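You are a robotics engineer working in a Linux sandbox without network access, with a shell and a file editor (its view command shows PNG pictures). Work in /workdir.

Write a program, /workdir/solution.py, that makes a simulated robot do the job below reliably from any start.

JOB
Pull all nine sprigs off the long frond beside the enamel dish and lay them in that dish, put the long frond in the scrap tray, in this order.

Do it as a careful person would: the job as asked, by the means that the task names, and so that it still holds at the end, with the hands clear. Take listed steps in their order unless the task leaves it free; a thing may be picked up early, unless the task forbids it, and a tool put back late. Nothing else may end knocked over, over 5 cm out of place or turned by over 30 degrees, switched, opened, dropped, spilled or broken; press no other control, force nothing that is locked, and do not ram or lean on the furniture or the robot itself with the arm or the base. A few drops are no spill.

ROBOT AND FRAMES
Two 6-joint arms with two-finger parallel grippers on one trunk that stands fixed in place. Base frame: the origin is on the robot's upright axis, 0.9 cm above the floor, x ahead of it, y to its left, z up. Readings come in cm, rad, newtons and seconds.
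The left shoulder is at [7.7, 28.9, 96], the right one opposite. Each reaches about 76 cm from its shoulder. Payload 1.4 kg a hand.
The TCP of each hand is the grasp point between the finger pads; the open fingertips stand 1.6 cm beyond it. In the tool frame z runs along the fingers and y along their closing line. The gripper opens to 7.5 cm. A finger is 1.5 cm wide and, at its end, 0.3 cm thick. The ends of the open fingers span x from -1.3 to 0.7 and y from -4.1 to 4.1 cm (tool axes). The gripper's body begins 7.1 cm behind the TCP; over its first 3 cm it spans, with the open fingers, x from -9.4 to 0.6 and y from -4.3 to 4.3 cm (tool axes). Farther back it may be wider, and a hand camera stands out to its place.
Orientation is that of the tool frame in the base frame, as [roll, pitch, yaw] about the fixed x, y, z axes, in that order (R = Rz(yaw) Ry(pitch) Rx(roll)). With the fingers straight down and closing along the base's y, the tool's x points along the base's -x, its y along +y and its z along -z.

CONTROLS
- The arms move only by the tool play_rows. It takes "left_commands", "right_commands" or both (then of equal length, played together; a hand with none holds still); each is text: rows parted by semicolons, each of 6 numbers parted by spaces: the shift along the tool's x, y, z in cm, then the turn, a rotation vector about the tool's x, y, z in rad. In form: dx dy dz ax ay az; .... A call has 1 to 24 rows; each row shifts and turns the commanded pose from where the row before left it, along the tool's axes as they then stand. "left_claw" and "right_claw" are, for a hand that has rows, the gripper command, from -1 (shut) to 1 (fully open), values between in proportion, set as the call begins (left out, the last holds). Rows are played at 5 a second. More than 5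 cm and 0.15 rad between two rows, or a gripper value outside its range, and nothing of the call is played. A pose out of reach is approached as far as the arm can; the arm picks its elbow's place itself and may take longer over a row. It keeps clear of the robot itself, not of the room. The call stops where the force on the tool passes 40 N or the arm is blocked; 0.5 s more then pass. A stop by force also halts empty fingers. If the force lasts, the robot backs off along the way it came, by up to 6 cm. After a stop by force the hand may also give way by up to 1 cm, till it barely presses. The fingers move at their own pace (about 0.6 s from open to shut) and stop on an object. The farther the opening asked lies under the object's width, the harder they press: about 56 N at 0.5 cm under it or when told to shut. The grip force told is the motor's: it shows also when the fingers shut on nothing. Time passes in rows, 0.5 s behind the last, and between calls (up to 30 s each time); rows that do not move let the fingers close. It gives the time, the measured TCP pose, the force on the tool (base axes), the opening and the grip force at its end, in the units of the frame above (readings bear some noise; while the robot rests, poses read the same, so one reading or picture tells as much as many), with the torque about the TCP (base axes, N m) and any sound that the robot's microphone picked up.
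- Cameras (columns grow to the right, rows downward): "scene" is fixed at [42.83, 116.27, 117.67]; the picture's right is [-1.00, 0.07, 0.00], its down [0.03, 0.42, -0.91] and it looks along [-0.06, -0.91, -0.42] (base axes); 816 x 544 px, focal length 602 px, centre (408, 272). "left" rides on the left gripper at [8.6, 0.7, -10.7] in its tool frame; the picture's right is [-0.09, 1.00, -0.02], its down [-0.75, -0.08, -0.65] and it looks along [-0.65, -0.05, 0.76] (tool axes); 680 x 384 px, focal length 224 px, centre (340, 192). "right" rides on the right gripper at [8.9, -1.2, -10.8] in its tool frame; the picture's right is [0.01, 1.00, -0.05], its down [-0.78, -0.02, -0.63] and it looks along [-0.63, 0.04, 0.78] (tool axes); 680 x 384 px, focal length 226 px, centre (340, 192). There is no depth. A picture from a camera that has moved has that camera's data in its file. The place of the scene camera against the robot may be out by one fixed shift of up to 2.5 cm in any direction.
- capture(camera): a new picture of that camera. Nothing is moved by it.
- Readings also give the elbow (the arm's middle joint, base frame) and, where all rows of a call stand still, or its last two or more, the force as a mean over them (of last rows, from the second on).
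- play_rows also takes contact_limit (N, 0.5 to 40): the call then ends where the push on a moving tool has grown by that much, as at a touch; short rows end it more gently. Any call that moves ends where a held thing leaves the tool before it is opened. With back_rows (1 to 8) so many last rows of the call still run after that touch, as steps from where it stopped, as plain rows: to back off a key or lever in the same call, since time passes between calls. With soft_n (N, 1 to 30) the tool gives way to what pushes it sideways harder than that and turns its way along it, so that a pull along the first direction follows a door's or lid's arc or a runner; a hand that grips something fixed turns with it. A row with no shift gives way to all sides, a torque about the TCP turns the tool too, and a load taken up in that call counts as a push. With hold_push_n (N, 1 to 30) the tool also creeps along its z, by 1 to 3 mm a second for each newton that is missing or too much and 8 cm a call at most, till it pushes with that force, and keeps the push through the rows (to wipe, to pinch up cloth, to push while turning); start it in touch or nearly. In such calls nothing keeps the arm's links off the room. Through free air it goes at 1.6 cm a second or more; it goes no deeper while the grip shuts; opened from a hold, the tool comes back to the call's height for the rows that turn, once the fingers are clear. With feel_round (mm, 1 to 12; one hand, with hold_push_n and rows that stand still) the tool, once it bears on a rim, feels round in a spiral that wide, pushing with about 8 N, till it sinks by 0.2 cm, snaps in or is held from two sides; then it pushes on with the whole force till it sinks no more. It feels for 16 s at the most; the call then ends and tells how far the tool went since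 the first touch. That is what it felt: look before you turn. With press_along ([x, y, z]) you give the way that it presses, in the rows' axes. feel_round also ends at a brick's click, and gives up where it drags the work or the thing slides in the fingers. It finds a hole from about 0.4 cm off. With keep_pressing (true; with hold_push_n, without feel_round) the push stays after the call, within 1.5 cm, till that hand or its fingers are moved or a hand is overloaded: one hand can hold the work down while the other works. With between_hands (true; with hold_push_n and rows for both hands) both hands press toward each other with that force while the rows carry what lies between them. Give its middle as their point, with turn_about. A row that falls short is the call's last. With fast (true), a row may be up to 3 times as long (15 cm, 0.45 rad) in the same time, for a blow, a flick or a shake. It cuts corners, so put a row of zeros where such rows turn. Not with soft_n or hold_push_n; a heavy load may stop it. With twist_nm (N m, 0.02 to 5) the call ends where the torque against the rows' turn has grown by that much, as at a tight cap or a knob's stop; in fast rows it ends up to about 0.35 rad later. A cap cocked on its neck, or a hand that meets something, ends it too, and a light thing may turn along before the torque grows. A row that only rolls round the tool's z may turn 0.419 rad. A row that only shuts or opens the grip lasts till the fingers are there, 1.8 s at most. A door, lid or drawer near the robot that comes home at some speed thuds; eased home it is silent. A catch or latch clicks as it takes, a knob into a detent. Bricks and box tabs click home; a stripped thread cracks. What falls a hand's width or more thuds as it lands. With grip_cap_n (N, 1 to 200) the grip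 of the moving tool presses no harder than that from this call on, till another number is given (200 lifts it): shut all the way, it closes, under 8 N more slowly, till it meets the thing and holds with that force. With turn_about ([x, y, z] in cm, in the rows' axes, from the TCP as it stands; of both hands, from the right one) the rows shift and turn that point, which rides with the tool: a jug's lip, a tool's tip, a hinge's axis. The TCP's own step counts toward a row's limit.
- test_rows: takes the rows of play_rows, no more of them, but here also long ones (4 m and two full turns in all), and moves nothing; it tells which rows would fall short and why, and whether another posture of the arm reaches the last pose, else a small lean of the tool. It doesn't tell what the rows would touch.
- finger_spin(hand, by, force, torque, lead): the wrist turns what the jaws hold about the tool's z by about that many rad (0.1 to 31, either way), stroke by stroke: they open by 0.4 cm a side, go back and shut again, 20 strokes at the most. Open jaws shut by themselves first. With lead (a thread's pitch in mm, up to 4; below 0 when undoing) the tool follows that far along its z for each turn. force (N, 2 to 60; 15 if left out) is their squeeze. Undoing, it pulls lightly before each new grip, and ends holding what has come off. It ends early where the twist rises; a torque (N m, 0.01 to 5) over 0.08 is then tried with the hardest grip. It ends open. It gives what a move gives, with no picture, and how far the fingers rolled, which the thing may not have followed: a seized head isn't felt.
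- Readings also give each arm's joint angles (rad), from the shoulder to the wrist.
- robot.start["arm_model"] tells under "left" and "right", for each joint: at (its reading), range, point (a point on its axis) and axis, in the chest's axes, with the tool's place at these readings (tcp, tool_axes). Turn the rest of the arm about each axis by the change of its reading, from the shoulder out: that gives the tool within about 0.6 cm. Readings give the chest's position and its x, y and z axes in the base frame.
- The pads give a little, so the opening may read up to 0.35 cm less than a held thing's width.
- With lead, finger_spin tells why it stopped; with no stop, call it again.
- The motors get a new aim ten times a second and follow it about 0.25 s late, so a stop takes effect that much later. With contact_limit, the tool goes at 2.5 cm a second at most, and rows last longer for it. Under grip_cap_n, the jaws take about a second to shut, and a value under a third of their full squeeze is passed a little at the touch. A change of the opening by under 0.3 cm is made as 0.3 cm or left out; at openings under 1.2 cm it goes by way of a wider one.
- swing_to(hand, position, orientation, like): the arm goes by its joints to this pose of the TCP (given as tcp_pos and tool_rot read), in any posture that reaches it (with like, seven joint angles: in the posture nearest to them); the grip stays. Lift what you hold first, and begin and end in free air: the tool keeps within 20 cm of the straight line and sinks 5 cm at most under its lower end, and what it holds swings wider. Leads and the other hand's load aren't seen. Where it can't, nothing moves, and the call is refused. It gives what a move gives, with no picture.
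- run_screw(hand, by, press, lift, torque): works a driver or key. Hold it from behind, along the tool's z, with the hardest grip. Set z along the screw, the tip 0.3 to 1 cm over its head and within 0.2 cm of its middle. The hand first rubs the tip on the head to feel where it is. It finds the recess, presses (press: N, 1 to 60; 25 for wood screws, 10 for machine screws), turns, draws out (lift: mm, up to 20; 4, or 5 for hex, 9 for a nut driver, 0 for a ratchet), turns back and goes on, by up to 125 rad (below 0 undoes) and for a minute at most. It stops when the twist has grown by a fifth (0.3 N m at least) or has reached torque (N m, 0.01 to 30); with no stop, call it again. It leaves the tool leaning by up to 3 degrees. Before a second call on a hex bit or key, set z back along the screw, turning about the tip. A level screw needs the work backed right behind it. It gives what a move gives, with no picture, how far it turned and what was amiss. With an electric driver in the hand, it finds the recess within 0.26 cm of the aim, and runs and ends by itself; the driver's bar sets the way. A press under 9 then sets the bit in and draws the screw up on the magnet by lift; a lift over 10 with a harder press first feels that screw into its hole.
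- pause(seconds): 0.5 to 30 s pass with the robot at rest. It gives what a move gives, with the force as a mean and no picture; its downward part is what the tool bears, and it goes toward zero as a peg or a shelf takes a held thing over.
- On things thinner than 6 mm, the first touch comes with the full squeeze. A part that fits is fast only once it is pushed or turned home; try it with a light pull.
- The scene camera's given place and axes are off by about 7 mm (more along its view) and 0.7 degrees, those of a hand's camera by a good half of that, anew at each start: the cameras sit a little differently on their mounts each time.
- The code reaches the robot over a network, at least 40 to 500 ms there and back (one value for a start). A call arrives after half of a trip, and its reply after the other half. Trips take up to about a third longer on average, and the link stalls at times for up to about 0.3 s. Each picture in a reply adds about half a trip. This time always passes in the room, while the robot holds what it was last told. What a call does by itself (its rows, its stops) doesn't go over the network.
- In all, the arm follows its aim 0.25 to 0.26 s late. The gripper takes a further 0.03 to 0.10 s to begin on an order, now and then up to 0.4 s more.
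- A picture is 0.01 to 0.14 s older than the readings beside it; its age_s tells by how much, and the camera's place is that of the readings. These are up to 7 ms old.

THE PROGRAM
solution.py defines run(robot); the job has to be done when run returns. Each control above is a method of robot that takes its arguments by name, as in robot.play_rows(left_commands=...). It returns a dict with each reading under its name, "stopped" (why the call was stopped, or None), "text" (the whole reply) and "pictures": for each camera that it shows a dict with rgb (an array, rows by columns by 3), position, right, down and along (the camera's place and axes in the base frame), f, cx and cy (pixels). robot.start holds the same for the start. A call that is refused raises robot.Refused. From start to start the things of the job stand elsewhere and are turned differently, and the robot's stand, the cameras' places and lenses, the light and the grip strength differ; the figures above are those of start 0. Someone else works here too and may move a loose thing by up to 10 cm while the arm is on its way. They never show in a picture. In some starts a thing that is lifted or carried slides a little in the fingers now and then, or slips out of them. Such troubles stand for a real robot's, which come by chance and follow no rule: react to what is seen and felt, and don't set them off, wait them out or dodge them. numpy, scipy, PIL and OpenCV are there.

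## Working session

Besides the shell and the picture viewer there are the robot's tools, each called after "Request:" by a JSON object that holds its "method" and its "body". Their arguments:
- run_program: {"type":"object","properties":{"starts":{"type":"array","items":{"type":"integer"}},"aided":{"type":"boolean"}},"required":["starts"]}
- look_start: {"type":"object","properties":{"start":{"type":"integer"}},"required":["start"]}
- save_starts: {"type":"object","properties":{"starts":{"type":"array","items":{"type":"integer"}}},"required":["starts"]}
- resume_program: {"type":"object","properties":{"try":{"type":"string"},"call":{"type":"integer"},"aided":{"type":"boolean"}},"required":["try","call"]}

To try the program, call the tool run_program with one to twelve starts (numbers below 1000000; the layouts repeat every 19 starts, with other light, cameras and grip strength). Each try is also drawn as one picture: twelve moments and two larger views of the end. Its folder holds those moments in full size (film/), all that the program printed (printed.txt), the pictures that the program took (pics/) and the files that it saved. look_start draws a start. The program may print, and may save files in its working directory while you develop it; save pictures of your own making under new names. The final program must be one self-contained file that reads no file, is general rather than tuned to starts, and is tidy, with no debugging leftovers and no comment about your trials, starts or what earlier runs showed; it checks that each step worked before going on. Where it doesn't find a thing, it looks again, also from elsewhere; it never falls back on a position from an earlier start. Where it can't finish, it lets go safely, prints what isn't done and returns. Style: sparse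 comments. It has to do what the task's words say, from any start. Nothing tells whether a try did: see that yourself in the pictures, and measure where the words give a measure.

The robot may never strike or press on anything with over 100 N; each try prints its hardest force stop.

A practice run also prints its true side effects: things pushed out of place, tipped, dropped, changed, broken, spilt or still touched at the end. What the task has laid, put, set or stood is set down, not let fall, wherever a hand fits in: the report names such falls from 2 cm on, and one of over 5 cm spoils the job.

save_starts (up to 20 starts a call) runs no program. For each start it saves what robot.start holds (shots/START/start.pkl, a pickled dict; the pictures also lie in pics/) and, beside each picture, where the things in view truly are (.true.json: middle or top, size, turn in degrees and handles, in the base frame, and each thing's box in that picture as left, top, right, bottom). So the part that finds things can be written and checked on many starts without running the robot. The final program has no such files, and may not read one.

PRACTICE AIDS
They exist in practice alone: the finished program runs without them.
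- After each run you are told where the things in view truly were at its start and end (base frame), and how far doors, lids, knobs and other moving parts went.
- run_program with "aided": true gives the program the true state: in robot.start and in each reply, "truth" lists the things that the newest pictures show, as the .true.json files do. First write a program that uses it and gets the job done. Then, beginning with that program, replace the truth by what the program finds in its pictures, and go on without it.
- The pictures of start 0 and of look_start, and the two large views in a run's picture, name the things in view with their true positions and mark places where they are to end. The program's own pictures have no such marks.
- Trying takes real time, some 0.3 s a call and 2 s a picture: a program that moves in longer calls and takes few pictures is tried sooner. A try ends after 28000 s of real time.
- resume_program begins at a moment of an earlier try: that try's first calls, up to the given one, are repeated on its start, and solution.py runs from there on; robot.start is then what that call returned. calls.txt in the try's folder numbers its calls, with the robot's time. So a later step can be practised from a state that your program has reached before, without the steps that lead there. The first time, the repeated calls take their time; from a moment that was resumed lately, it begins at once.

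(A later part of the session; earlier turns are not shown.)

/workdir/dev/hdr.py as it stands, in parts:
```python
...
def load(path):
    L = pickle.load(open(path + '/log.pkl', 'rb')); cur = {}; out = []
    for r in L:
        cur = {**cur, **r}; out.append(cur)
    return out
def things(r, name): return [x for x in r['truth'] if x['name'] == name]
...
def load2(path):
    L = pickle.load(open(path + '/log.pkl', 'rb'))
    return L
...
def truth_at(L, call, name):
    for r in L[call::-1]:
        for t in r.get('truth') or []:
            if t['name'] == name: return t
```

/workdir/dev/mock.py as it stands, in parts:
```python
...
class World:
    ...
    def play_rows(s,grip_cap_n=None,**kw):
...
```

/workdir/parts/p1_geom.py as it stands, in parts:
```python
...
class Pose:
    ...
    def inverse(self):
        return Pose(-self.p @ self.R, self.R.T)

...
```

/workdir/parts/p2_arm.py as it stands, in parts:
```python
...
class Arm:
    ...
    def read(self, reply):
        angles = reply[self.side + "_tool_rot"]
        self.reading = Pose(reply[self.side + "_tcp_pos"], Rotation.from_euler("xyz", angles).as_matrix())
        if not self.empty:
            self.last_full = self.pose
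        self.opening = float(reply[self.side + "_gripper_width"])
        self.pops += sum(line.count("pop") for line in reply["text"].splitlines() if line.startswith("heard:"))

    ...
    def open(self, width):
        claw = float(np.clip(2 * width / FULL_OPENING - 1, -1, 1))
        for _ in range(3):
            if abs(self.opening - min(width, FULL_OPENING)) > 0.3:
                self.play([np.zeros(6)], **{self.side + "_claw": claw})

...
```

```bash
cd /workdir; cat dev/wrap.py dev/env.py dev/n.sh dev/see.py dev/t17.py dev/t21.py dev/e10.py dev/build.py; ls runs | tail -12
```

```text
# ---- dev wrapper
import pickle, time, traceback
np.set_printoptions(linewidth=200, suppress=True, precision=2)
LOG = []; NOTES = []; TRUTH = {}; STATE = {}
SNAPS = {}
def freeze(job):
    import io
    f = io.BytesIO()
    class P(pickle.Pickler):
        def persistent_id(s, o):
            if o is job.left.robot: return 'robot'
            if isinstance(o, type) and globals().get(o.__name__) is o: return o.__name__
            if isinstance(o, np.ndarray) and o.nbytes > 20000:
                key = f'#{hash(o.tobytes())}'; SNAPS.setdefault(key, o.copy()); return key
    P(f).dump(job.__dict__); return f.getvalue()
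def thaw(job, robot, run, call):
    import io
    store = pickle.load(open(f'/workdir/runs/{run}/snaps.pkl', 'rb'))
    class U(pickle.Unpickler):
        def persistent_load(s, name): return robot if name == 'robot' else store[name] if name[0] == '#' else globals()[name]
    old = U(io.BytesIO(store[max(k for k in store if isinstance(k, int) and k <= call)])).load()
    for k, v in old.items():
        if k in ('left', 'right'): v.__dict__ = {**job.__dict__[k].__dict__, **v.__dict__}
        job.__dict__[k] = v
if 'RESUME' in globals():
    _init = Job.__init__
    def init(self, robot):
        _init(self, type('R', (), {'start': pickle.load(open('/workdir/shots/0/start.pkl', 'rb'))})); thaw(self, robot, *RESUME)
    Job.__init__ = init
def note(*a):
    if a[0] == '==': SNAPS[len(LOG) - 1 + globals().get('RESUME', (0, 0))[1]] = freeze(STATE['job'])
    t = next((r['t'] for r in LOG[::-1] if 't' in r), 0)
    NOTES.append(f"[{len(LOG) - 1} {t:.0f}s] " + " ".join(str(np.round(x, 2) if isinstance(x, (float, np.floating)) else x) for x in a))
    if STATE.get('echo'): print(NOTES[-1])
def keep(r):
    for p in (r.get('pictures') or {}).values(): p['index'] = len(LOG)
    for t in r.get('truth') or []:
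        if 'top' in t and 'centre' not in t: t = {**t, 'centre': list(np.array(t['top']) + [0, 0, 1.35]), 'tilt': 0}
        TRUTH[t['name'] if t['name'] != 'leafy sprig' else tuple(t['size'][:2])] = t
    LOG.append({k: ({c: {a: (b if a != 'rgb' or STATE.get('offline') else cv2.imencode('.png', np.asarray(b), [cv2.IMWRITE_PNG_COMPRESSION, 1])[1]) for a, b in p.items()} for c, p in v.items()} if k == 'pictures' else v) for k, v in r.items()})
def truth_error(pose, at=(0, 0, 0), name='long frond'):
    if name not in TRUTH: return ''
    f = TRUTH[name]; a = np.radians(f['yaw'])
    mid = {'long frond': [16.5, 0, .3], 'enamel dish': [0, 0, 1.5], 'scrap tray': [0, 0, 1.75]}[name]
    return f"ERR {pose(mid) - f['centre']} yaw {np.degrees(wrap(2 * (pose.yaw - a)) / 2):.1f} truetilt {f['tilt']}"
class Logged:
    def __init__(s, robot):
        s.robot = robot; s.start = robot.start; s.Refused = robot.Refused; keep(robot.start)
    def __getattr__(s, name):
        def call(**kw):
            r = getattr(s.robot, name)(**kw); keep({**r, 'call': (name, kw)})
            for line in r['text'].splitlines():
                if line.startswith('heard'): note('     HEARD', name, line)
            for side in ('left', 'right'):
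                if r.get(side + '_gripper_width', 0) > 1.0 and r.get(side + '_gripper_force', 0) > 6: note('     FORCE', side, r[side + '_gripper_width'], r[side + '_gripper_force'])
            return r
        return call
SIGHTS = []
def flat(p): return (p.p, p.R)
if 'Frond' in globals():
    _track = Frond.track
    def track(self, view, pose, sprigs, about, spread):
        out = _track(self, view, pose, sprigs, about, spread); views = [view]
        STATE['model'] = (self.leaves, self.hulls, self.debug)
        SIGHTS.append(dict(call=len(LOG) - 1, views=[(v.picture['index'], flat(v.camera), flat(v.tool), v.opening, np.packbits(v.clutter)) for v in views],
                           pose=flat(pose), sprigs=list(sprigs), about=about, spread=spread, out=flat(out[0]), likeness=out[1]))
        return out
    Frond.track = track
_run = run
def run(robot):
    t0 = time.process_time()
    try: _run(Logged(robot))
    except BaseException: note(traceback.format_exc()); print(traceback.format_exc()[-600:])
    finally:
        note('cpu', time.process_time() - t0)
        if True:
            pickle.dump(SNAPS, open('snaps.pkl', 'wb')); pickle.dump(LOG, open('log.pkl', 'wb')); pickle.dump((STATE.get('model'), SIGHTS), open('sights.pkl', 'wb')); open('notes.txt', 'w').write("\n".join(NOTES) + "\n")
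import glob
for f in sorted(glob.glob('/workdir/parts/p*.py')): exec(compile(open(f).read(), f, 'exec'))
exec(open('/workdir/dev/hdr.py').read())
#!/bin/bash
# compact notes: key events only
for r in "$@"; do echo "## $r"; grep -e SETBACK -e FAILED -e ATTACHED -e FORCE -e STRAY -e SHORT -e 'not seen' -e Trace -e snap $r/notes.txt | cut -c1-150 | head -${N:-14}; grep -e 'width.*pull' $r/notes.txt | sed -E 's/.*width ([0-9.]+) ([0-9.]+) pull \[.* ([0-9.-]+) *\]/\1>\2@\3/' | tr '\n' ' '; echo; done
exec(open('/workdir/dev/env.py').read())
L,F,S,views=load_sights(sys.argv[1]);ims=[]
for c in sys.argv[2:]:
    if c=='m':
        grid,green,leafy=F.debug
        im=np.where(leafy[...,None],cv2.applyColorMap(np.uint8(grid[...,2]/2.4*255),cv2.COLORMAP_JET),u8(green,-.1,.6))
        for h in F.hulls: cv2.polylines(im,[np.int32((h-grid[0,0,:2])*14)],True,(255,255,255))
        ims.append(cv2.resize(im[::-1],(1360,748)));continue
    c=int(c)
    if c in S:
        for v in views(S[c]): ims.append(overlay(v,F,Pose(*S[c]['out']),S[c]['sprigs']))
    else: ims.append(cv2.resize(list(with_pics('',c,L[c])['pictures'].values())[0]['rgb'][...,::-1],(1360,768)))
    cv2.putText(ims[-1],str(c),(10,40),0,1.2,(255,0,255),2)
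sheet([i if c=='m' or 'm' in sys.argv else i[:600] for i in ims],min(2,len(ims)),scale=.58 if len(ims)>1 else .9)
exec(open('/workdir/dev/env.py').read())
L=load2(sys.argv[1])
for c in map(int,sys.argv[2:]):
    base=None
    for i in range(c-2,c+12):
        r=L[i]
        if 'left_tcp_pos' not in r: continue
        p=np.array(r['left_tcp_pos']);q=np.array(r['right_tcp_pos']);T=Pose(p,Rotation.from_euler('xyz',r['left_tool_rot']).as_matrix())
        f=things(r,'long frond')[0]; S=things(r,'leafy sprig')
        if base is None:
            s=min(S,key=lambda s:np.linalg.norm(s['centre']-p)); key=s['size']; base=(p,q,np.array(f['centre']),np.array(s['centre'])); print(sys.argv[1][-2:],'sprig',s['size'],'hand yaw',round(np.degrees(hand_yaw(T))))
        s=min(S,key=lambda s:np.linalg.norm(np.array(s['size'])-key))
        print(i,'LR'['right_commands' in r['call'][1]],'L',(p-base[0]).round(1),'stem',f['centre']-base[2],f['tilt'],'spr dz',round(s['centre'][2]-base[3][2],1),'in tool',T.inverse(s['centre']).round(1),round(s['yaw']-np.degrees(hand_yaw(T))),s['tilt'],r['left_gripper_width'],r['left_gripper_force'],''.join(l[6:] for l in r['text'].splitlines() if l.startswith('heard')))
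        if r['left_gripper_width']<2 or r['call'][1].get('left_claw',-1)>-1: break
exec(open('/workdir/dev/env.py').read())
import re
R=[]
for run in sys.argv[1:]:
    L=load2(run); N=open(run+'/notes.txt').read().splitlines()
    M=[(int(m[1]),int(m[2]),np.array(m[3].split(),float),float(m[4]),np.array(m[5].split(),float),float(m[6])) for l in N if (m:=re.match(r'\[(\d+) .*MEET left \[(\d)\].*tips \[(.*?)\] (\S+) \[(.*?)\] w (\S+)',l))]
    for i,r in enumerate(L):
        c=r.get('call',('',{}))[1]
        if c.get('grip_cap_n',99)<6 and 'left_claw' in c and 'grip_cap_n' not in L[i-1]['call'][1]:
            m=[m for m in M if m[0]<i][-1]; W=[]
            for q in L[i:]:
                if q['call'][1].get('left_claw',-1)>-1: break
                if 'left_gripper_width' in q:
                    w=q['left_gripper_width']; P='pop' in q['text']
                    if not W or abs(w-last)>.12 or P: W.append(f"{w:.2f}/{q['left_gripper_force']:.0f}"+'P'*P); last=w
            R.append((m[1],(m[3]+90)%180-90,run[-3:].strip('t'),i,m[2][:2],m[3],m[4],m[5],' '.join(W[:5]),'LOST'*(last<.5)))
for r in sorted(R,key=lambda r:r[:2]): print(r[0],*r[2:])
f=true_frond(L[0])
for s in things(L[0],'leafy sprig'): print(f.inverse(s['centre']),s['size'])
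RESUME = ('015_start64', 164)
def trial(job, k, cap, name):
    arm = job.left; P = job.frond_pose
    key = min((t for t in TRUTH if isinstance(t, tuple)), key=lambda t: np.linalg.norm(TRUTH[t]['centre'] - arm.pose.p))
    root = P(lifted(SPRIG_ROOTS[k], .3)); axis = P.R @ lifted(unit(SPRIG_MIDDLES[k] - SPRIG_ROOTS[k]))
    q0 = job.right.pose.p; p0 = arm.pose.p; B = np.array([axis, np.cross(UP, axis), UP])
    def show(tag):
        r = LOG[-1]; s = TRUTH[key]; f = TRUTH['long frond']; heard = ''.join(l[6:] for l in r['text'].splitlines() if l.startswith('heard'))
        note(tag, f"{r['left_gripper_width']}/{r['left_gripper_force']}", 'F', (B @ (np.array(r.get('right_mean force', r['right_contact_force'])) - r.get('left_mean force', r['left_contact_force'])) / 2).round(1), 'T', B @ r['left_torque'], 'L', B @ (arm.pose.p - p0), 'R', B @ (job.right.pose.p - q0), s['yaw'], s['tilt'], f['yaw'], f['tilt'], heard)
        return heard
    arm.play([np.zeros(6)] * 3, left_claw=-1, grip_cap_n=cap); show(f'sprig {k} cap {cap}')
    arm.play([np.zeros(6)] * 3); show('hold')
    home = arm.aim; side = np.sign(SPRIG_MIDDLES[k, 1]) or 1
    move = {'yaw back': lambda s: home.turned(side * .4 * s * UP, root), 'twist': lambda s: home.turned(.4 * s * axis, root),
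            'pitch': lambda s: home.turned(.4 * s * np.cross(axis, UP), root), 'pull': lambda s: home.shifted(8 * s * axis),
            'yaw fwd': lambda s: home.turned(-side * .4 * s * UP, root), 'down': lambda s: home.shifted(-2.5 * s * UP), 'lift': lambda s: home.shifted(5 * s * UP),
            'strip': lambda s: home.shifted(4 * s * P.R[:, 0]).turned(-side * .25 * s * UP, home.p + 4 * s * P.R[:, 0])}[name]
    for s in np.linspace(0, 1, 9)[1:]:
        arm.move(move(s), 4); h = 'pop' in LOG[-1]['text']; arm.play([np.zeros(6)] * 3)
        if 'pop' in show(f'{name} {s:.2f}') or h: break
    arm.shift(2 * axis + UP); show('away')
def run(robot):
    job = Job(robot); STATE['job'] = job
    for n, (cap, name) in enumerate(PLAN):
        k = job.attached[-1]
        hull, others = job.frond.hulls[k], job.frond.outline(job.attached[:-1])
        if n: job.survey()
        _, pose, grasp = job.plan_meeting(edge_grasps(hull, job.frond.leaves[k].mean(0)[:2], others, (0, -0.15, 0.15, -0.3, 0.3)))
        if n: job.meet(pose, grasp)
        trial(job, k, cap, name); job.attached.remove(k)
        job.load = job.left, grasp, hull
        if n < len(PLAN) - 1: job.lay()
PLAN = [(1.5, 'lift'), (1.5, 'pull'), (1.5, 'lift')]
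import sys, glob, re
mode = sys.argv[1] if len(sys.argv) > 1 else 'dev'
src = "".join(open(f).read().rstrip('\n') + "\n\n\n" for f in sorted(glob.glob('/workdir/parts/p*.py'))).rstrip('\n') + "\n"
if mode == 'final':
    src = "".join(l for l in src.splitlines(True) if not l.rstrip().endswith('#dbg'))
else:
    for f in sys.argv[2:]: src += "\n" + open(f).read()
    src += open('/workdir/dev/wrap.py').read()
compile(src, 'solution.py', 'exec')
open('/workdir/solution.py', 'w').write(src)
print(len(src.splitlines()), 'lines')
017_start64
018_start64
019_start64
020_start64
021_start64
022_start64
023_start77
023_start80
023_start81
023_start82
023_start84
023_start88
```

```bash
cd /workdir; cat dev/hdr.py; sed -n '/^\[21[0-9] /,$p' runs/023_start80/notes.txt | cut -c1-200 | head -60
```

```text
import pickle, time, warnings, glob, json, sys
np.set_printoptions(linewidth=200, suppress=True, precision=2)
def note(*a): print(*[np.round(x, 2) if isinstance(x, (float, np.floating)) else x for x in a])
def load(path):
    L = pickle.load(open(path + '/log.pkl', 'rb')); cur = {}; out = []
    for r in L:
        cur = {**cur, **r}; out.append(cur)
    return out
def things(r, name): return [x for x in r['truth'] if x['name'] == name]
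def true_frond(r):
    f = things(r, 'long frond')[0]; a = np.radians(f['yaw'])
    return Pose.level(np.array(f['centre']) - 16.5*heading(a) - .3*UP, a)
class Fake:
    def __init__(s, start): s.start = start
def view_of(arm, r):
    arm.read({**r, 'text': ''}); return arm.view(r['pictures'][arm.side])
def u8(x, lo, hi):
    return cv2.cvtColor(np.uint8(np.clip((np.nan_to_num(np.float32(x), nan=lo) - lo) / (hi - lo), 0, 1) * 255), cv2.COLOR_GRAY2BGR)
def sheet(ims, cols, path='v/a.png', scale=1):
    h = max(i.shape[0] for i in ims); w = max(i.shape[1] for i in ims)
    ims = [np.pad(i, ((0, h - i.shape[0]), (0, w - i.shape[1]), (0, 0))) for i in ims]
    while len(ims) % cols: ims.append(ims[0] * 0)
    o = np.vstack([np.hstack(ims[i:i + cols]) for i in range(0, len(ims), cols)])
    cv2.imwrite(path, cv2.resize(o, None, fx=scale, fy=scale, interpolation=cv2.INTER_AREA if scale < 1 else cv2.INTER_CUBIC))
def load2(path):
    L = pickle.load(open(path + '/log.pkl', 'rb'))
    return L
def with_pics(path, i, r):
    r = dict(r); r['pictures'] = {c: {**p, 'rgb': cv2.imdecode(p['rgb'], 1)} for c, p in (r.get('pictures') or {}).items()}
    return r
class Done(BaseException): pass
class Replay:
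    class Refused(Exception): pass
    def __init__(s, path, upto=10**9):
        s.path = path; s.L = load2(path); s.i = 0; s.start = with_pics(path, 0, s.L[0]); s.upto = min(upto, len(s.L) - 1)
    def __getattr__(s, name):
        def call(**kw):
            if s.i >= s.upto: raise Done()
            s.i += 1
            assert s.L[s.i]['call'][0] == name, ('replay diverged', s.i)
            return with_pics(s.path, s.i, s.L[s.i])
        return call
def load_sights(path):
    L = load2(path); model, S = pickle.load(open(path + '/sights.pkl', 'rb'))
    F = Frond.__new__(Frond); F.leaves, F.hulls, F.debug = model
    def views(s):
        out = []
        for i, cam, tool, opening, clutter in s['views']:
            pic = list(with_pics(path, i, L[i])['pictures'].values())[0]
            v = View(pic, Pose(*cam), Pose(*tool), opening, np.eye(3)); v.clutter = np.unpackbits(clutter).reshape(v.leaf.shape) > 0; out.append(v)
        return out
    return L, F, {s['call']: s for s in S}, views
def overlay(v, F, pose, sprigs, color=(0, 0, 255), k=2):
    im = cv2.resize(v.rgb[..., ::-1], None, fx=k, fy=k, interpolation=cv2.INTER_CUBIC)
    m = np.zeros(im.shape[:2], np.uint8); P = pose(F.cloud(sprigs)[0]); px = np.round((v.pixels(P) + .5) * k - .5).astype(int)
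    ok = (px >= 0).all(1) & (px < m.shape[::-1]).all(1); m[px[ok, 1], px[ok, 0]] = 1
    m = cv2.morphologyEx(m, cv2.MORPH_CLOSE, np.ones((2 * k + 1,) * 2))
    im[cv2.dilate(m, disc(1)) > m] = color
    return im
_stores = {}
def job_at(run, call):
    import io
    store = _stores.get(run) or _stores.setdefault(run, pickle.load(open(f'{run}/snaps.pkl', 'rb')))
    class U(pickle.Unpickler):
        def persistent_load(s, name): return None if name == 'robot' else store[name] if name[0] == '#' else globals()[name]
    job = Job.__new__(Job); job.__dict__ = U(io.BytesIO(store[max(k for k in store if isinstance(k, int) and k <= call)])).load()
    return job
def view_at(job, L, call):
    j = max(i for i in range(call + 1) if 'left_tcp_pos' in L[i])
    job.left.read(L[j]); job.right.read(L[j])
    (side, pic), = with_pics('', call, L[call])['pictures'].items()
    return getattr(job, side).view(pic)
def truth_at(L, call, name):
    for r in L[call::-1]:
        for t in r.get('truth') or []:
            if t['name'] == name: return t
[212 370s]      HEARD play_rows heard: pop
[212 370s]    width 3.9 3.9 pull [0.  0.  1.9]
[213 372s] == lay
[215 376s]   LAY [ 2.72 -2.75  0.92] -32.77 -0.85
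[221 385s]    release [-0.11 -0.27  0.01] 3.9
[223 388s] == pluck
[225 391s]     sight 0.75 x [ 0.19 -1.42  0.17] [ 1.1 -1.2 -2. ] ERR [-0.17 -1.94  1.  ] yaw -2.4 truetilt 2 tilt [0.8 0.9]
[225 391s] plan 3 None
[225 391s] MEET left [3] cost 0.8 at [-19.5   10.5    4.14] 138.57 tips [28.14  0.   -0.46] -180.0 [-0.48  0.  ] w 0.6 2.4
[231 402s]     sight 0.27 x [-1.97  0.39  0.12] [ 0.8 -3.8  0.1] ERR [ 2.32 -2.61  2.2 ] yaw -2.7 truetilt 1 tilt [4.1 1.8]
[231 402s]     sight 0.27 x [-1.97  0.39  0.12] [ 0.8 -3.8  0.1] ERR [ 2.32 -2.61  2.2 ] yaw -2.7 truetilt 1 tilt [4.1 1.8]
[231 402s] SETBACK the frond isn't where it was expected
[232 405s] == pluck
[237 412s]     sight 0.78 x [ 0.09 -0.51 -0.29] [ 0.5 -0.2  0.1] ERR [ 0.4  -1.86  0.83] yaw -3.1 truetilt 2 tilt [0.  0.4]
[237 412s] plan 3 None
[237 412s] MEET left [3] cost 0.8 at [-19.5   10.5    4.14] 138.57 tips [28.14  0.   -0.46] -180.0 [-0.48  0.  ] w 0.6 2.4
[241 420s]     sight 0.22 x [-2.    0.3  -0.09] [-0.8 -2.6 -0. ] ERR [ 2.7  -2.08  1.5 ] yaw -2.8 truetilt 2 tilt [ 2.6 -0.1]
[241 420s]     sight 0.22 x [-2.    0.3  -0.09] [-0.8 -2.6 -0. ] ERR [ 2.7  -2.08  1.5 ] yaw -2.8 truetilt 2 tilt [ 2.6 -0.1]
[241 420s] SETBACK the frond isn't where it was expected
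[242 424s] == pluck
[246 430s]     sight 0.75 x [-0.17 -0.14 -0.16] [ 0.  -0.1  0.1] ERR [ 0.47 -2.03  0.78] yaw -3.1 truetilt 3 tilt [-0.  -0.4]
[246 430s] plan 3 None
[246 430s] MEET left [3] cost 0.8 at [-19.5   10.5    4.14] 138.57 tips [28.14  0.   -0.46] -180.0 [-0.48  0.  ] w 0.6 2.4
[250 437s]     sight 0.19 x [-1.99  0.27  0.03] [ 0.3 -3.4 -0.2] ERR [ 2.92 -2.03  1.68] yaw -2.9 truetilt 2 tilt [3.6 0.8]
[250 437s]     sight 0.19 x [-1.99  0.27  0.03] [ 0.3 -3.4 -0.2] ERR [ 2.92 -2.03  1.68] yaw -2.9 truetilt 2 tilt [3.6 0.8]
[250 437s] SETBACK the frond isn't where it was expected
[251 440s] == pluck
[255 446s]     sight 0.76 x [-0.04 -0.08 -0.13] [ 0.  -0.1  0.3] ERR [ 0.53 -2.13  0.67] yaw -1.9 truetilt 2 tilt [-0.2  0. ]
[255 446s] plan 3 None
[255 446s] MEET left [3] cost 0.8 at [-19.5   10.5    4.14] 138.57 tips [28.14  0.   -0.46] -180.0 [-0.48  0.  ] w 0.6 2.4
[262 458s]     sight 0.2 x [-1.85  0.22  0.17] [ 1.  -4.  -0.3] ERR [ 2.85 -1.98  1.99] yaw -2.7 truetilt 2 tilt [3.7 1.2]
[262 458s]     sight 0.2 x [-1.85  0.22  0.17] [ 1.  -4.  -0.3] ERR [ 2.85 -1.98  1.99] yaw -2.7 truetilt 2 tilt [3.7 1.2]
[262 458s] SETBACK the frond isn't where it was expected
[263 461s] == pluck
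[267 467s]     sight 0.78 x [-0.09 -0.07 -0.05] [-0.4  0.   0.3] ERR [ 0.54 -2.2   0.65] yaw -2.0 truetilt 3 tilt [-0.2 -0.6]
[267 467s] plan 3 None
[267 467s] MEET left [3] cost 0.8 at [-19.5   10.5    4.14] 138.57 tips [28.14  0.   -0.46] -180.0 [-0.48  0.  ] w 0.6 2.4
[275 479s]     sight 0.18 x [-2.03  0.26  0.06] [ 0.5 -3.5 -0.2] ERR [ 2.98 -2.24  1.62] yaw -2.6 truetilt 2 tilt [2.9 0.4]
[275 479s]     sight 0.18 x [-2.03  0.26  0.06] [ 0.5 -3.5 -0.2] ERR [ 2.98 -2.24  1.62] yaw -2.6 truetilt 2 tilt [2.9 0.4]
[275 479s] SETBACK the frond isn't where it was expected
[276 482s] == pluck
[280 488s]     sight 0.77 x [-0.25  0.09  0.04] [-0. -0. -0.] ERR [ 0.37 -2.44  0.68] yaw -2.1 truetilt 3 tilt [-0.2 -0.6]
[280 488s] plan 3 None
[280 488s] MEET left [3] cost 0.8 at [-19.5   10.5    4.14] 138.57 tips [28.14  0.   -0.46] -180.0 [-0.48  0.  ] w 0.6 2.4
[286 498s]     sight 0.32 x [-1.88  0.43 -0.08] [-1.3 -2.3 -0.1] ERR [ 2.89 -2.42  1.24] yaw -1.5 truetilt 2 tilt [ 1.9 -1.2]
[286 498s]     sight 0.32 x [-1.88  0.43 -0.08] [-1.3 -2.3 -0.1] ERR [ 2.89 -2.42  1.24] yaw -1.5 truetilt 2 tilt [ 1.9 -1.2]
[286 498s] SETBACK the frond isn't where it was expected
[286 498s] FAILED the frond isn't where it was expected
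[310 530s]    touched True -0.42
[314 536s] cpu 58.31
```

```bash
cd /workdir; sed -n '/^\[20[0-9] /,$p' runs/023_start88/notes.txt | cut -c1-200 | head -50
```

```text
[200 252s]     sight 0.75 x [-0.04  0.16  0.19] [-0.1  0.6  0. ] ERR [-0.41 -2.24 -0.46] yaw 2.0 truetilt 3 tilt [-0.8 -4.4]
[200 252s]    line_up 0.0 [-0.01  0.21 -0.16] [ 0.7  0.  -0.3]
[203 254s]     sight 0.76 x [-0.22  0.22  0.2 ] [-0.   0.8  0.1] ERR [-0.51 -2.56 -0.46] yaw 2.1 truetilt 3 tilt [-1.6 -4.5]
[203 254s]    line_up 0.0 [ 0.15 -0.07 -0.31] [ 0.9  0.4 -0.4]
[206 260s]      HEARD play_rows heard: pop
[206 260s]    width 4.39 4.39 pull [0.  0.  1.9]
[207 261s] == lay
[209 265s]   LAY [ 6.32 -3.07  0.92] -41.13 -0.85
[214 271s]      SHORT left [ 0.68 -0.18  1.33] 0.98
[215 273s]      FORCE left 4.07 10.7
[215 273s]      SHORT left [ 1.64 -0.32  2.19] 1.02
[215 273s]    release [ 0.97 -0.14  0.89] 4.07
[217 275s] == pluck
[219 278s]     sight 0.52 x [-0.12 -1.07 -0.03] [ 0.6 -0.4 -2.1] ERR [-0.41 -2.69 -0.48] yaw -0.4 truetilt 3 tilt [ 0.5 -0.3]
[219 278s]     sight 0.52 x [-0.12 -1.07 -0.03] [ 0.6 -0.4 -2.1] ERR [-0.41 -2.69 -0.48] yaw -0.4 truetilt 3 tilt [ 0.5 -0.3]
[220 278s]     sight 0.96 x [ 1.5  -1.55  0.03] [ 1.8 -0.5 -1.2] ERR [-0.15 -1.08 -0.36] yaw 0.6 truetilt 3 tilt [0.6 0.9]
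[220 278s]     sight 0.82 x [-0.4  -0.64  0.15] [ 1.2 -1.  -1.3] ERR [ 0.82 -1.54  0.02] yaw -0.8 truetilt 3 tilt [1.6 2.2]
[220 278s] plan 3 None
[220 278s] MEET left [3] cost 0.3 at [-18.    10.5    4.01] 124.66 tips [28.14  0.   -0.59] -180.0 [-0.3  0. ] w 0.6 2.4
[226 288s]     sight 0.69 x [-0.94  0.81 -0.28] [ 0.1 -0.2  1.7] ERR [ 0.98 -1.82  0.01] yaw 0.9 truetilt 2 tilt [ 0.5 -0.2]
[226 288s]    line_up 3.0 [ 0.71  1.68 -0.36] [ 0.3 -0.6  1.4]
[229 290s]     sight 0.71 x [-0.27  0.26 -0.18] [-0.4  0.1 -0.2] ERR [ 0.96 -2.16 -0.21] yaw 0.7 truetilt 2 tilt [ 0.4 -0.6]
[229 290s]    line_up 3.0 [ 0.03  0.16 -0.46] [ 0.3 -0.6 -0.2]
[234 294s]     sight 0.58 x [-1.09  0.25  0.27] [ 1.3  0.4 -0.3] ERR [ 1.45 -3.15 -0.02] yaw 0.4 truetilt 2 tilt [0.  0.7]
[234 294s]     sight 0.58 x [-1.09  0.25  0.27] [ 1.3  0.4 -0.3] ERR [ 1.45 -3.15 -0.02] yaw 0.4 truetilt 2 tilt [0.  0.7]
[234 294s] SETBACK the frond isn't where it was expected
[235 297s] == pluck
[238 301s]     sight 0.83 x [ 0.74 -1.36 -0.12] [ 1.3 -0.2 -1.8] ERR [ 1.25 -1.88 -0.4 ] yaw -1.0 truetilt 2 tilt [0.8 1.3]
[238 301s] plan 3 None
[238 301s] MEET left [3] cost 0.3 at [-18.    10.5    4.01] 124.66 tips [28.14  0.   -0.59] -180.0 [-0.3  0. ] w 0.6 2.4
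[243 308s]     sight 0.27 x [-1.52  0.94 -0.22] [ 0.2 -0.6 -0.3] ERR [ 2.09 -2.26 -0.33] yaw -1.0 truetilt 4 tilt [ 0.6 -0.6]
[243 308s]     sight 0.27 x [-1.52  0.94 -0.22] [ 0.2 -0.6 -0.3] ERR [ 2.09 -2.26 -0.33] yaw -1.0 truetilt 4 tilt [ 0.6 -0.6]
[243 308s] SETBACK the frond isn't where it was expected
[244 310s] == pluck
[248 315s]     sight 0.86 x [-0.01 -0.1   0.01] [ 0.1 -0.1  0. ] ERR [ 1.35 -1.86 -0.36] yaw -1.2 truetilt 3 tilt [0.8 0.3]
[248 315s] plan 3 None
[248 315s] MEET left [3] cost 0.3 at [-18.    10.5    4.01] 118.66 tips [28.14  0.   -0.59] -180.0 [-0.3  0. ] w 0.6 2.4
[252 320s]     sight 0.23 x [-1.57  0.74 -0.14] [ 0.1 -0.8 -0.3] ERR [ 2.11 -2.38 -0.18] yaw -0.8 truetilt 3 tilt [ 0.9 -0.5]
[252 320s]     sight 0.23 x [-1.57  0.74 -0.14] [ 0.1 -0.8 -0.3] ERR [ 2.11 -2.38 -0.18] yaw -0.8 truetilt 3 tilt [ 0.9 -0.5]
[252 320s] SETBACK the frond isn't where it was expected
[253 323s] == pluck
[256 327s]     sight 0.84 x [-0.04 -0.05 -0.02] [ 0.2 -0.1 -0.3] ERR [ 1.46 -1.96 -0.34] yaw -1.0 truetilt 4 tilt [ 0.6 -0.2]
[256 327s] plan 3 None
[256 327s] MEET left [3] cost 0.3 at [-18.    10.5    4.01] 118.66 tips [28.14  0.   -0.59] -180.0 [-0.3  0. ] w 0.6 2.4
[262 335s]     sight 0.17 x [-1.79  0.5  -0.04] [-0.3 -1.5 -0.2] ERR [ 2.54 -2.34  0.06] yaw -1.6 truetilt 4 tilt [ 1.7 -1. ]
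[262 335s]     sight 0.17 x [-1.79  0.5  -0.04] [-0.3 -1.5 -0.2] ERR [ 2.54 -2.34  0.06] yaw -1.6 truetilt 4 tilt [ 1.7 -1. ]
[262 335s] SETBACK the frond isn't where it was expected
[263 337s] == pluck
[266 341s]     sight 0.85 x [-0.03  0.13  0.03] [-0.1 -0.1  0.3] ERR [ 1.26 -1.93 -0.36] yaw -0.7 truetilt 3 tilt [ 0.7 -0.2]
[266 341s] plan 3 None
```

```bash
cd /workdir; python3 dev/see.py runs/023_start80 225 231 241 250
```

```text
(no output)
```

View /workdir/v/a.png

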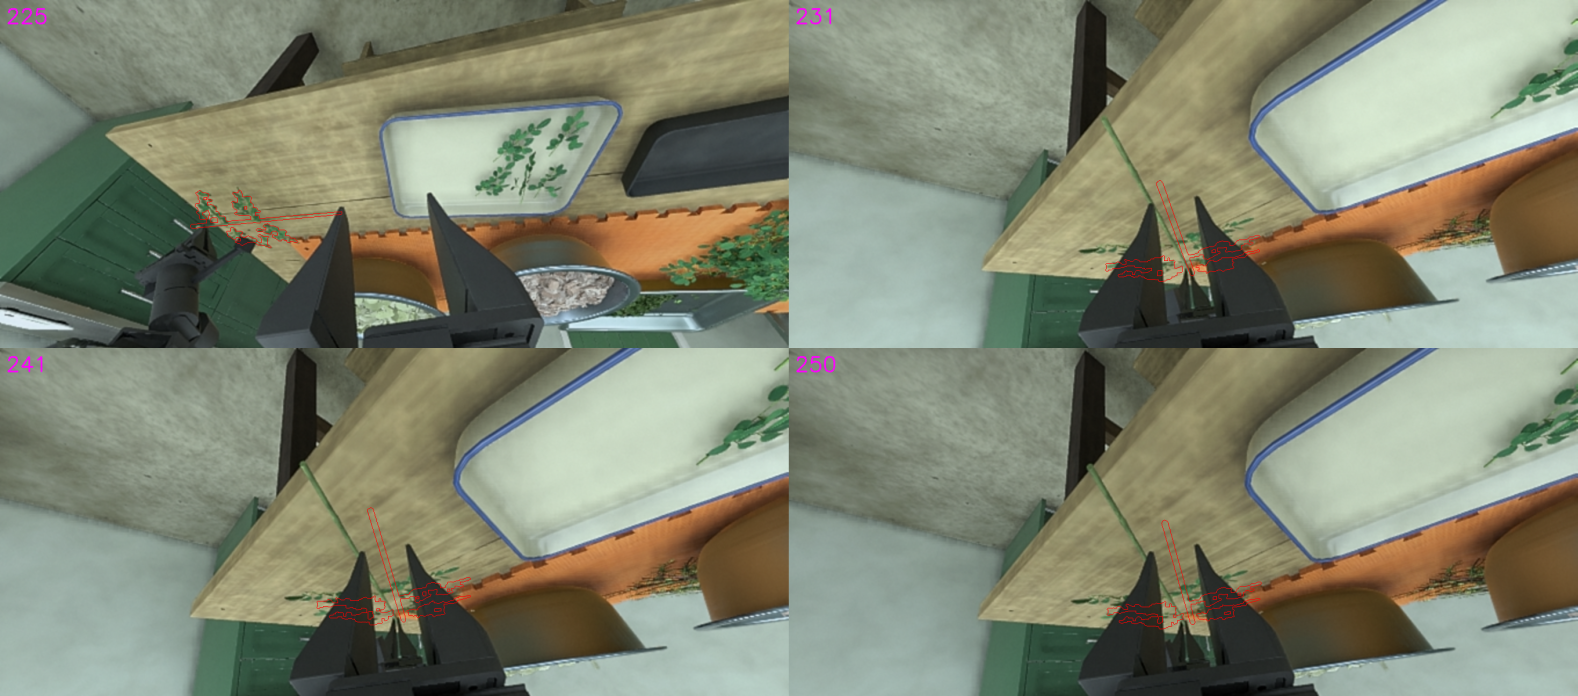

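```bash
cd /workdir; ls runs/023_start84 | head -20; grep -h -e '^\[.*down' runs/01[6-9]*/notes.txt runs/02[0-2]*/notes.txt | cut -c1-170 | head; cat > dev/t22.py <<'E'
exec(open('/workdir/dev/env.py').read())
for a in sys.argv[1:]:
    run,c=a.split('/');c=int(c);L=load2(glob.glob(f'runs/{run}')[0]);print(a)
    key=None
    for i in range(c-6,c+2):
        r=L[i]
        if 'left_tcp_pos' not in r: print(i,'capture');continue
        p=np.array(r['left_tcp_pos']);T=Pose(p,Rotation.from_euler('xyz',r['left_tool_rot']).as_matrix());S=things(r,'leafy sprig')
        if key is None: key=min(S,key=lambda s:np.linalg.norm(s['centre']-p))['size']
        s=min(S,key=lambda s:np.linalg.norm(np.array(s['size'])-key));k=r['call'][1]
        print(i,r['t'],'LR'['right_commands' in k],(k.get('left_commands') or k['right_commands']).count(';')+1,p,s['centre'],T.inverse(s['centre']).round(1),s['tilt'],r['left_gripper_width'],r['left_gripper_force'],r['stopped'])
E
python3 dev/t22.py 023_start81/289 023_start84/141 023_start88/176
```

```text
calls.txt
film
film.png
log.pkl
notes.txt
pics
printed.txt
sights.pkl
snaps.pkl
solution.py
[103 375s] down 0.12 w 2.94 0.0 F [-2.2 -0.1 -0.1] T [0.01 0.03 0.03] R [ 0.02 -0.12 -0.08] spr 116.0 0 stem 107.0 0 
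[104 376s] down 0.25 w 2.94 0.1 F [-0.5 -0.2 -0.1] T [ 0.    0.03 -0.01] R [ 0.02 -0.12 -0.08] spr 116.0 0 stem 107.0 0 
[105 377s] down 0.38 w 2.94 0.1 F [ 0.3 -0.3  0.2] T [ 0.    0.01 -0.04] R [ 0.02 -0.12 -0.08] spr 116.0 0 stem 107.0 0 
[106 378s] down 0.50 w 2.94 0.0 F [-0.5 -0.8 -0.2] T [-0.02  0.02  0.  ] R [ 0.02 -0.12 -0.08] spr 116.0 0 stem 107.0 0 
[107 379s] down 0.62 w 2.94 0.1 F [ 0.1 -0.8 -0.1] T [ 0.04  0.03 -0.04] R [ 0.02 -0.12 -0.08] spr 116.0 0 stem 107.0 0 
[108 380s] down 0.75 w 2.94 0.1 F [ 0.  -0.8  0.5] T [ 0.01  0.03 -0.01] R [ 0.02 -0.12 -0.08] spr 116.0 0 stem 107.0 0 
[109 380s] down 0.88 w 2.94 0.1 F [-0.4 -0.8  1. ] T [ 0.02  0.05 -0.01] R [ 0.02 -0.12 -0.08] spr 116.0 0 stem 107.0 0 
[110 381s] down 1.00 w 2.94 0.0 F [ 1.1  0.1 -0.3] T [0.03 0.05 0.  ] R [ 0.02 -0.12 -0.08] spr 116.0 0 stem 107.0 0 
023_start81/289
283 capture
284 499.8 L 4 [50.83  7.25 81.63] [51.9, 8.2, 81.3] [-1.2  0.7  0.4] 1 4.98 2.7 None
285 501.1 L 2 [50.83  7.25 81.63] [51.9, 8.2, 81.3] [-1.2  0.7  0.4] 1 4.98 3.3 None
286 502.8 L 4 [50.61  7.46 82.83] [51.6, 8.4, 82.4] [-1.1  0.8  0.5] 1 4.96 2.6 None
287 504.4 L 3 [52.34  8.63 84.78] [53.3, 9.5, 84.5] [-1.1  0.7  0.4] 2 4.96 2.4 None
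288 508.6 R 16 [52.31  8.59 84.77] [53.3, 9.5, 84.5] [-1.1  0.7  0.4] 2 4.96 2.4 None
289 511.0 L 4 [45.61 11.34 83.81] [51.0, 10.9, 77.1] [-3.6  2.4  7.4] 0 3.32 0.1 stopped in row 4 (left hand): the held thing left the tool; the commanded pose is now the measured one
290 512.4 L 1 [45.29 11.41 83.87] [51.0, 10.9, 77.1] [-3.9  2.6  7.6] 0 1.21 0.1 None
023_start84/141
135 223.8 L 2 [47.7  10.94 83.82] [48.4, 10.9, 83.6] [-0.4  0.5  0.3] 5 4.29 1.9 None
136 225.7 L 5 [47.93 10.8  82.24] [48.6, 10.7, 82.1] [-0.4  0.5  0.3] 2 4.29 2.7 None
137 227.7 L 6 [45.34 13.33 81.49] [46.0, 13.0, 81.3] [-0.6  0.4  0.3] 3 4.29 2.5 None
138 229.5 L 5 [46.58 12.22 84.75] [47.3, 12.0, 84.6] [-0.5  0.5  0.3] 3 4.29 2.8 None
139 231.6 R 6 [46.61 12.2  84.77] [47.3, 12.0, 84.7] [-0.5  0.5  0.2] 3 4.29 2.6 None
140 234.4 L 8 [39.34 29.23 82.97] [40.3, 29.2, 82.9] [-0.9  0.3  0.3] 2 4.29 2.4 None
141 235.9 L 3 [39.62 29.34 80.88] [41.8, 27.8, 76.2] [-1.2 -0.8  5.2] 0 3.54 0.0 stopped in row 3 (left hand): the held thing left the tool; the commanded pose is now the measured one
142 237.5 L 2 [39.43 29.44 82.82] [41.8, 27.8, 76.2] [-1.  -0.9  7.1] 0 1.14 0.0 None
023_start88/176
170 217.0 L 1 [44.89 -0.35 81.44] [45.0, 0.1, 81.0] [0.  0.5 0.4] 2 7.11 0.1 None
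171 217.7 L 1 [45.04 -0.49 81.63] [45.0, 0.1, 81.0] [0.2 0.7 0.5] 2 7.11 0.1 None
172 capture
173 221.5 L 4 [45.12 -0.63 81.53] [45.0, 0.1, 81.0] [0.3 0.8 0.3] 2 4.71 1.8 None
174 222.5 L 2 [45.12 -0.63 81.53] [45.0, 0.1, 81.0] [0.3 0.8 0.3] 2 4.71 1.4 None
175 223.8 L 4 [44.95 -0.48 82.83] [44.9, 0.3, 82.3] [0.2 0.9 0.4] 2 4.71 1.3 None
176 224.9 L 3 [43.47  0.57 84.02] [44.4, 0.7, 76.5] [1.  1.4 7.4] 0 3.61 0.0 stopped in row 3 (left hand): the held thing left the tool; the commanded pose is now the measured one
177 226.4 L 4 [43.53  0.74 88.81] [44.4, 0.7, 76.5] [ 2.1  2.  12. ] 0 1.52 0.1 None
```

```bash
cd /workdir; cat > dev/t23.py <<'E'
exec(open('/workdir/dev/env.py').read())
# all falls > 1.5 cm between consecutive truths
for run in sys.argv[1:]:
    L=load2(run);last={};print(run)
    for i,r in enumerate(L):
        for t in r.get('truth') or []:
            if t['name'] not in('leafy sprig','long frond','enamel dish','scrap tray') or 'centre' not in t: continue
            k=t['name'] if t['name']!='leafy sprig' else tuple(t['size'][:2]);c=np.array(t['centre'])
            if k in last:
                d=c-last[k][1]
                hands=[np.array(r[s+'_tcp_pos']) for s in('left','right')] if 'left_tcp_pos' in r else None
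                if hands and last[k][2] and d[2]<-1.9 and min(np.linalg.norm(d-(h-g)) for h,g in zip(hands,last[k][2]))>1.9: print('  fall',last[k][0],i,k,last[k][1],c,t['tilt'])
                if k in('enamel dish','scrap tray') and np.linalg.norm(d)>.3: print('  moved',last[k][0],i,k,d)
            else: hands=None
            last[k]=(i,c,hands or (last.get(k) or [0,0,None])[2])
E
python3 dev/t23.py runs/023_*; grep -rl "long sprig" shots/*/pics/*.json start0 2>/dev/null | head -3; python3 -c "
import json,glob
print({t['name'] for f in glob.glob('/workdir/shots/*/pics/*.true.json') for t in (lambda d: d if isinstance(d,list) else d.get('things',[]))(json.load(open(f)))})"
```

```text
runs/023_start77
  fall 151 152 (5.7, 6.4) [38.2 -2.6 81.6] [37.1 -2.3 77.3] 0
  fall 262 263 (5.5, 8.4) [39.1 -4.1 81.6] [37.1 -6.  78.4] 36
  fall 294 295 (6.1, 8.1) [43.7 -1.  81.4] [44.4 -1.3 77.3] 0
  moved 323 324 enamel dish [0.7 2.2 0. ]
  moved 324 325 enamel dish [0.  0.3 0. ]
runs/023_start80
runs/023_start81
  fall 249 250 (5.6, 7.2) [54.  17.  79.3] [54.1 16.9 77.1] 0
  fall 266 267 (5.5, 8.4) [43.2  4.7 80.9] [43.4  4.2 78.8] 28
  fall 288 289 (6.1, 8.1) [53.3  9.5 84.5] [51.  10.9 77.1] 0
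  fall 339 340 long frond [50.7 59.1 80. ] [50.9 59.1 76.5] 0
runs/023_start82
runs/023_start84
  fall 123 124 (5.4, 6.6) [51.8 -9.1 83.1] [54.4  3.4 80.9] 2
  fall 123 124 (5.7, 6.4) [ 44.8 -10.1  83.2] [47.4  3.8 81.1] 2
  fall 123 124 (4.4, 6.5) [50.5 -2.6 83.7] [54.4 10.1 81. ] 2
  fall 123 124 (5.6, 5.4) [44.1 -3.2 83.9] [48.  10.8 81.2] 2
  fall 140 141 (5.6, 5.4) [40.3 29.2 82.9] [41.8 27.8 76.2] 0
  fall 205 206 (5.7, 6.4) [44.  10.7 81.5] [40.7 12.2 78.6] 18
runs/023_start88
  fall 175 176 (5.7, 6.4) [44.9  0.3 82.3] [44.4  0.7 76.5] 0
{'enamel dish', 'leafy sprig', 'long frond', 'scrap tray', 'steel bowl'}
```

```bash
cd /workdir; cat > dev/t24.py <<'E'
exec(open('/workdir/dev/env.py').read())
run,a,b=sys.argv[1],int(sys.argv[2]),int(sys.argv[3]);L=load2(run);name=sys.argv[4] if len(sys.argv)>4 else 'long frond'
for i in range(len(L))[a:b or None]:
    r=L[i]
    if 'left_tcp_pos' not in r: print(i,'capture');continue
    k=r['call'][1];t=truth_at(L,i,name)
    print(i,r['t'],'LR'['right_commands' in k],'L',r['left_tcp_pos'],r['left_gripper_width'],'R',r['right_tcp_pos'],r['right_gripper_width'],t.get('centre') or t.get('top'),t['yaw'],t.get('tilt'),(r['stopped'] or '')[:60])
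E
python3 dev/t24.py runs/023_start84 -6 0; python3 dev/t24.py runs/023_start81 335 343;  python3 dev/t24.py runs/023_start77 319 327 'enamel dish'; grep '^\[3[12][0-9] ' runs/023_start77/notes.txt | cut -c1-160 | tail -12
```

```text
461 779.1 L L [39.81, 43.5, 77.39] 0.52 R [34.49, 13.9, 95.16] 3.04 [39.3, 39.0, 78.7] -98.0 11 
462 780.2 L L [39.81, 43.53, 77.36] 0.52 R [34.49, 13.9, 95.16] 3.04 [39.3, 39.0, 78.7] -98.0 11 
463 781.2 L L [39.82, 43.37, 77.42] 0.52 R [34.49, 13.9, 95.16] 3.04 [39.3, 39.0, 78.7] -98.0 11 
464 782.4 L L [39.77, 43.41, 77.34] 2.0 R [34.49, 13.9, 95.16] 3.04 [39.3, 38.9, 78.7] -98.0 1 
465 783.5 L L [39.7, 43.39, 77.24] 2.52 R [34.49, 13.9, 95.16] 3.04 [39.3, 38.9, 78.7] -98.0 5 
466 785.9 L L [39.77, 43.47, 88.44] 2.52 R [34.49, 13.9, 95.16] 3.04 [39.3, 38.9, 78.7] -98.0 2 
335 593.5 L L [51.01, 59.04, 78.5] 0.29 R [34.15, -38.94, 97.45] 3.03 [50.7, 59.1, 80.1] -92.0 7 
336 594.6 L L [51.05, 59.06, 78.37] 0.29 R [34.15, -38.94, 97.45] 3.03 [50.7, 59.1, 80.0] -92.0 7 
337 595.8 L L [51.05, 59.07, 78.34] 0.29 R [34.15, -38.94, 97.45] 3.03 [50.7, 59.1, 80.0] -92.0 7 
338 596.9 L L [51.05, 59.08, 78.32] 0.29 R [34.15, -38.94, 97.45] 3.03 [50.7, 59.1, 80.0] -92.0 7 
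339 598.0 L L [51.08, 59.04, 78.41] 0.29 R [34.15, -38.94, 97.45] 3.03 [50.7, 59.1, 80.0] -92.0 7 
340 599.4 L L [51.17, 59.13, 78.52] 1.99 R [34.15, -38.94, 97.45] 3.03 [50.9, 59.1, 76.5] -92.0 0 
341 601.3 L L [50.93, 58.95, 85.58] 1.99 R [34.15, -38.94, 97.45] 3.03 [50.9, 59.1, 76.5] -92.0 0 
342 604.9 L L [42.3, 57.31, 96.8] 1.99 R [34.15, -38.94, 97.45] 3.03 [50.9, 59.1, 76.5] -92.0 0 
319 498.9 L L [37.68, -11.71, 79.98] 0.53 R [41.99, -25.03, 81.58] 0.42 [40.4, 6.0, 77.5] 92.0 0 
320 500.6 L L [37.7, -11.73, 79.91] 0.45 R [42.03, -25.04, 81.55] 0.42 [40.4, 6.0, 77.5] 92.0 0 
321 501.7 L L [37.7, -11.75, 79.93] 0.45 R [42.03, -25.04, 81.55] 0.42 [40.4, 6.0, 77.5] 92.0 0 
322 502.9 R L [37.7, -11.75, 79.93] 0.42 R [42.14, -25.06, 81.5] 3.01 [40.4, 6.0, 77.5] 92.0 0 
323 505.0 R L [37.59, -11.7, 79.91] 0.42 R [42.2, -32.26, 88.0] 3.01 [40.4, 6.0, 77.5] 92.0 0 
324 506.4 L L [39.92, -5.95, 79.86] 0.42 R [42.2, -32.26, 88.0] 3.01 [41.1, 8.2, 77.5] 94.0 0 
325 507.4 L L [40.02, -5.59, 80.0] 0.42 R [42.2, -32.26, 88.0] 3.01 [41.1, 8.5, 77.5] 94.0 0 
326 508.9 R L [40.02, -5.59, 79.99] 0.42 R [42.34, -22.74, 86.86] 3.01 [41.1, 8.5, 77.5] 94.0 0 
[312 489s]     sight 0.79 x [-0.68 -0.31 -0.11] [-0.3  0.5  0.4] ERR [ 1.77 -2.81  0.93] yaw 2.2 truetilt 5 tilt [ 0.5 -0.2]
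[312 489s]    line_up 0.0 [ 0.7  -0.28 -0.25] [0.7 0.6 0.4]
[316 493s]     sight 0.79 x [-0.1  -0.06 -0.13] [-0.6  0.7  0.1] ERR [ 1.83 -2.88  0.67] yaw 2.3 truetilt 5 tilt [-0.2 -0.9]
[316 493s]    line_up 0.0 [ 0.29 -0.13 -0.03] [1.3 0.9 0. ]
[319 499s]    width 0.53
[323 505s] == take_butt_back
[323 505s] MEET right [0] cost 0.0 at [-28.5   -0.     4.78] 98.29 tips [2.1  0.   0.18] -180.0 [0.75 0.  ] w 0.6 2.4
[329 511s]     sight 0.09 x [ 1.09  0.06 -0.55] [ 2.7  0.3 -0.1] ERR [ 0.71 -1.82  0.28] yaw 2.7 truetilt 3 tilt [-0.6  3.1]
[329 511s]     sight 0.82 x [ 0.   -0.02 -0.  ] [-0.  -0.  -2.6] ERR [ 0.79 -2.91  0.83] yaw 0.2 truetilt 3 tilt [-0.3  0.4]
[329 511s] ATTACHED [0] -> [] [ 0.  0. nan nan nan nan nan nan nan]
[329 511s]    line_up 3.0 [ 0.19  0.48 -0.29] [ 2.4  0.5 -2.2]
```

```bash
cd /workdir; sed -n '136,146p' runs/023_start84/calls.txt | cut -c1-220; cat > solution.py <<'E'
import pickle, numpy as np
def run(robot):
    L = pickle.load(open('/workdir/runs/023_start84/log.pkl','rb'))
    for i in (140,141,142):
        n,k = L[i]['call']; r = getattr(robot,n)(**k)
        s=[t for t in r['truth'] if t['name']=='leafy sprig' and t['size'][:2]==[5.6,5.4]]
        print(i, r['t'], r['left_tcp_pos'], r['left_gripper_width'], r['left_gripper_force'], r['stopped'], s and s[0]['centre'])
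E
```

```text
136 225.7 s play_rows
137 227.7 s play_rows
138 229.5 s play_rows
139 231.6 s play_rows
140 234.4 s play_rows
141 235.9 s play_rows
142 237.5 s play_rows
143 238.8 s play_rows
144 240.3 s play_rows
145 240.6 s capture
146 241.9 s play_rows
```

Request:
{"method": "resume_program", "body": {"try": "023_start84", "call": 139, "aided": true}}

```text
start 84: the program ran to its end; ended at 238 s after 3 calls; force stops 0; side effects: long frond is still touched; long sprig was dropped, not set down; picture: runs/024_start84/film.png
truly, at the start (base frame, cm): enamel dish middle [45.7, 20.7, 76.4], turned 96.0 degrees; leafy sprig middle [57.8, -27.8, 75.8], turned 103.0 degrees; leafy sprig middle [49.2, -30.3, 75.8], turned 103.0 degrees; leafy sprig middle [55.6, -20.6, 75.8], turned 103.0 degrees; leafy sprig middle [47.6, -22.8, 75.8], turned 103.0 degrees; leafy sprig middle [53.5, -13.1, 75.8], turned 103.0 degrees; leafy sprig middle [46.6, -14.5, 75.8], turned 103.0 degrees; leafy sprig middle [51.9, -6.7, 75.8], turned 103.0 degrees; leafy sprig middle [45.5, -7.6, 75.8], turned 103.0 degrees; leafy sprig middle [47.1, -2.0, 75.8], turned 103.0 degrees; long frond middle [51.8, -21.7, 75.2], turned 103.0 degrees; scrap tray top [41.8, 57.6, 75.3], turned 81.0 degrees
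truly, at the end (base frame, cm): enamel dish middle [45.7, 20.7, 76.4], turned 96.0 degrees; leafy sprig middle [55.4, -23.7, 80.8], turned 101.0 degrees; leafy sprig middle [46.7, -25.8, 80.7], turned 101.0 degrees; leafy sprig middle [53.5, -16.3, 80.9], turned 101.0 degrees; leafy sprig middle [45.4, -18.2, 80.8], turned 101.0 degrees; leafy sprig middle [51.6, -8.8, 81.0], turned 101.0 degrees; leafy sprig middle [44.7, -9.9, 81.0], turned 101.0 degrees; leafy sprig middle [50.3, -2.3, 81.1], turned 101.0 degrees; leafy sprig middle [42.1, 28.4, 76.2], turned 148.0 degrees; leafy sprig middle [47.7, 30.7, 76.2], turned 26.0 degrees; long frond middle [49.7, -17.3, 80.3], turned 101.0 degrees; scrap tray top [41.8, 57.6, 75.3], turned 81.0 degrees; scrap tray middle [41.8, 57.6, 76.7], turned 81.0 degrees; steel bowl middle [74.0, 32.4, 81.5], turned 48.0 degrees; large steel basin middle [86.5, -6.4, 82.3], turned 45.0 degrees; moringa sprig middle [61.4, 66.8, 76.3], turned 94.0 degrees
140 234.1 [39.43, 29.16, 83.01] 4.29 2.6 None [40.3, 29.2, 82.9]
141 236.1 [39.6, 29.35, 80.74] 2.65 0.1 stopped in row 3 (left hand): the held thing left the tool; the commanded pose is now the measured one [42.1, 28.4, 76.2]
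142 237.5 [39.49, 29.31, 82.79] 0.0 1.7 None [42.1, 28.4, 76.2]
```

```bash
cd /workdir; cat > solution.py <<'E'
import pickle, numpy as np
def run(robot):
    L = pickle.load(open('/workdir/runs/023_start84/log.pkl','rb'))
    def show(i,r):
        s=[t for t in r['truth'] if t['name']=='leafy sprig' and t['size'][:2]==[5.6,5.4]]
        print(i, r['t'], r['left_tcp_pos'][2], r['left_gripper_width'], r['left_gripper_force'], bool(r['stopped']), s and (np.round(np.array(s[0]['centre'])-r['left_tcp_pos'],1), s[0]['tilt']))
    for i in (140,141):
        for row in L[i]['call'][1]['left_commands'].split(';'):
            r=robot.play_rows(left_commands=row); show(i,r)
            if r['left_gripper_width']<1: return
E
```

```text
(no output)
```

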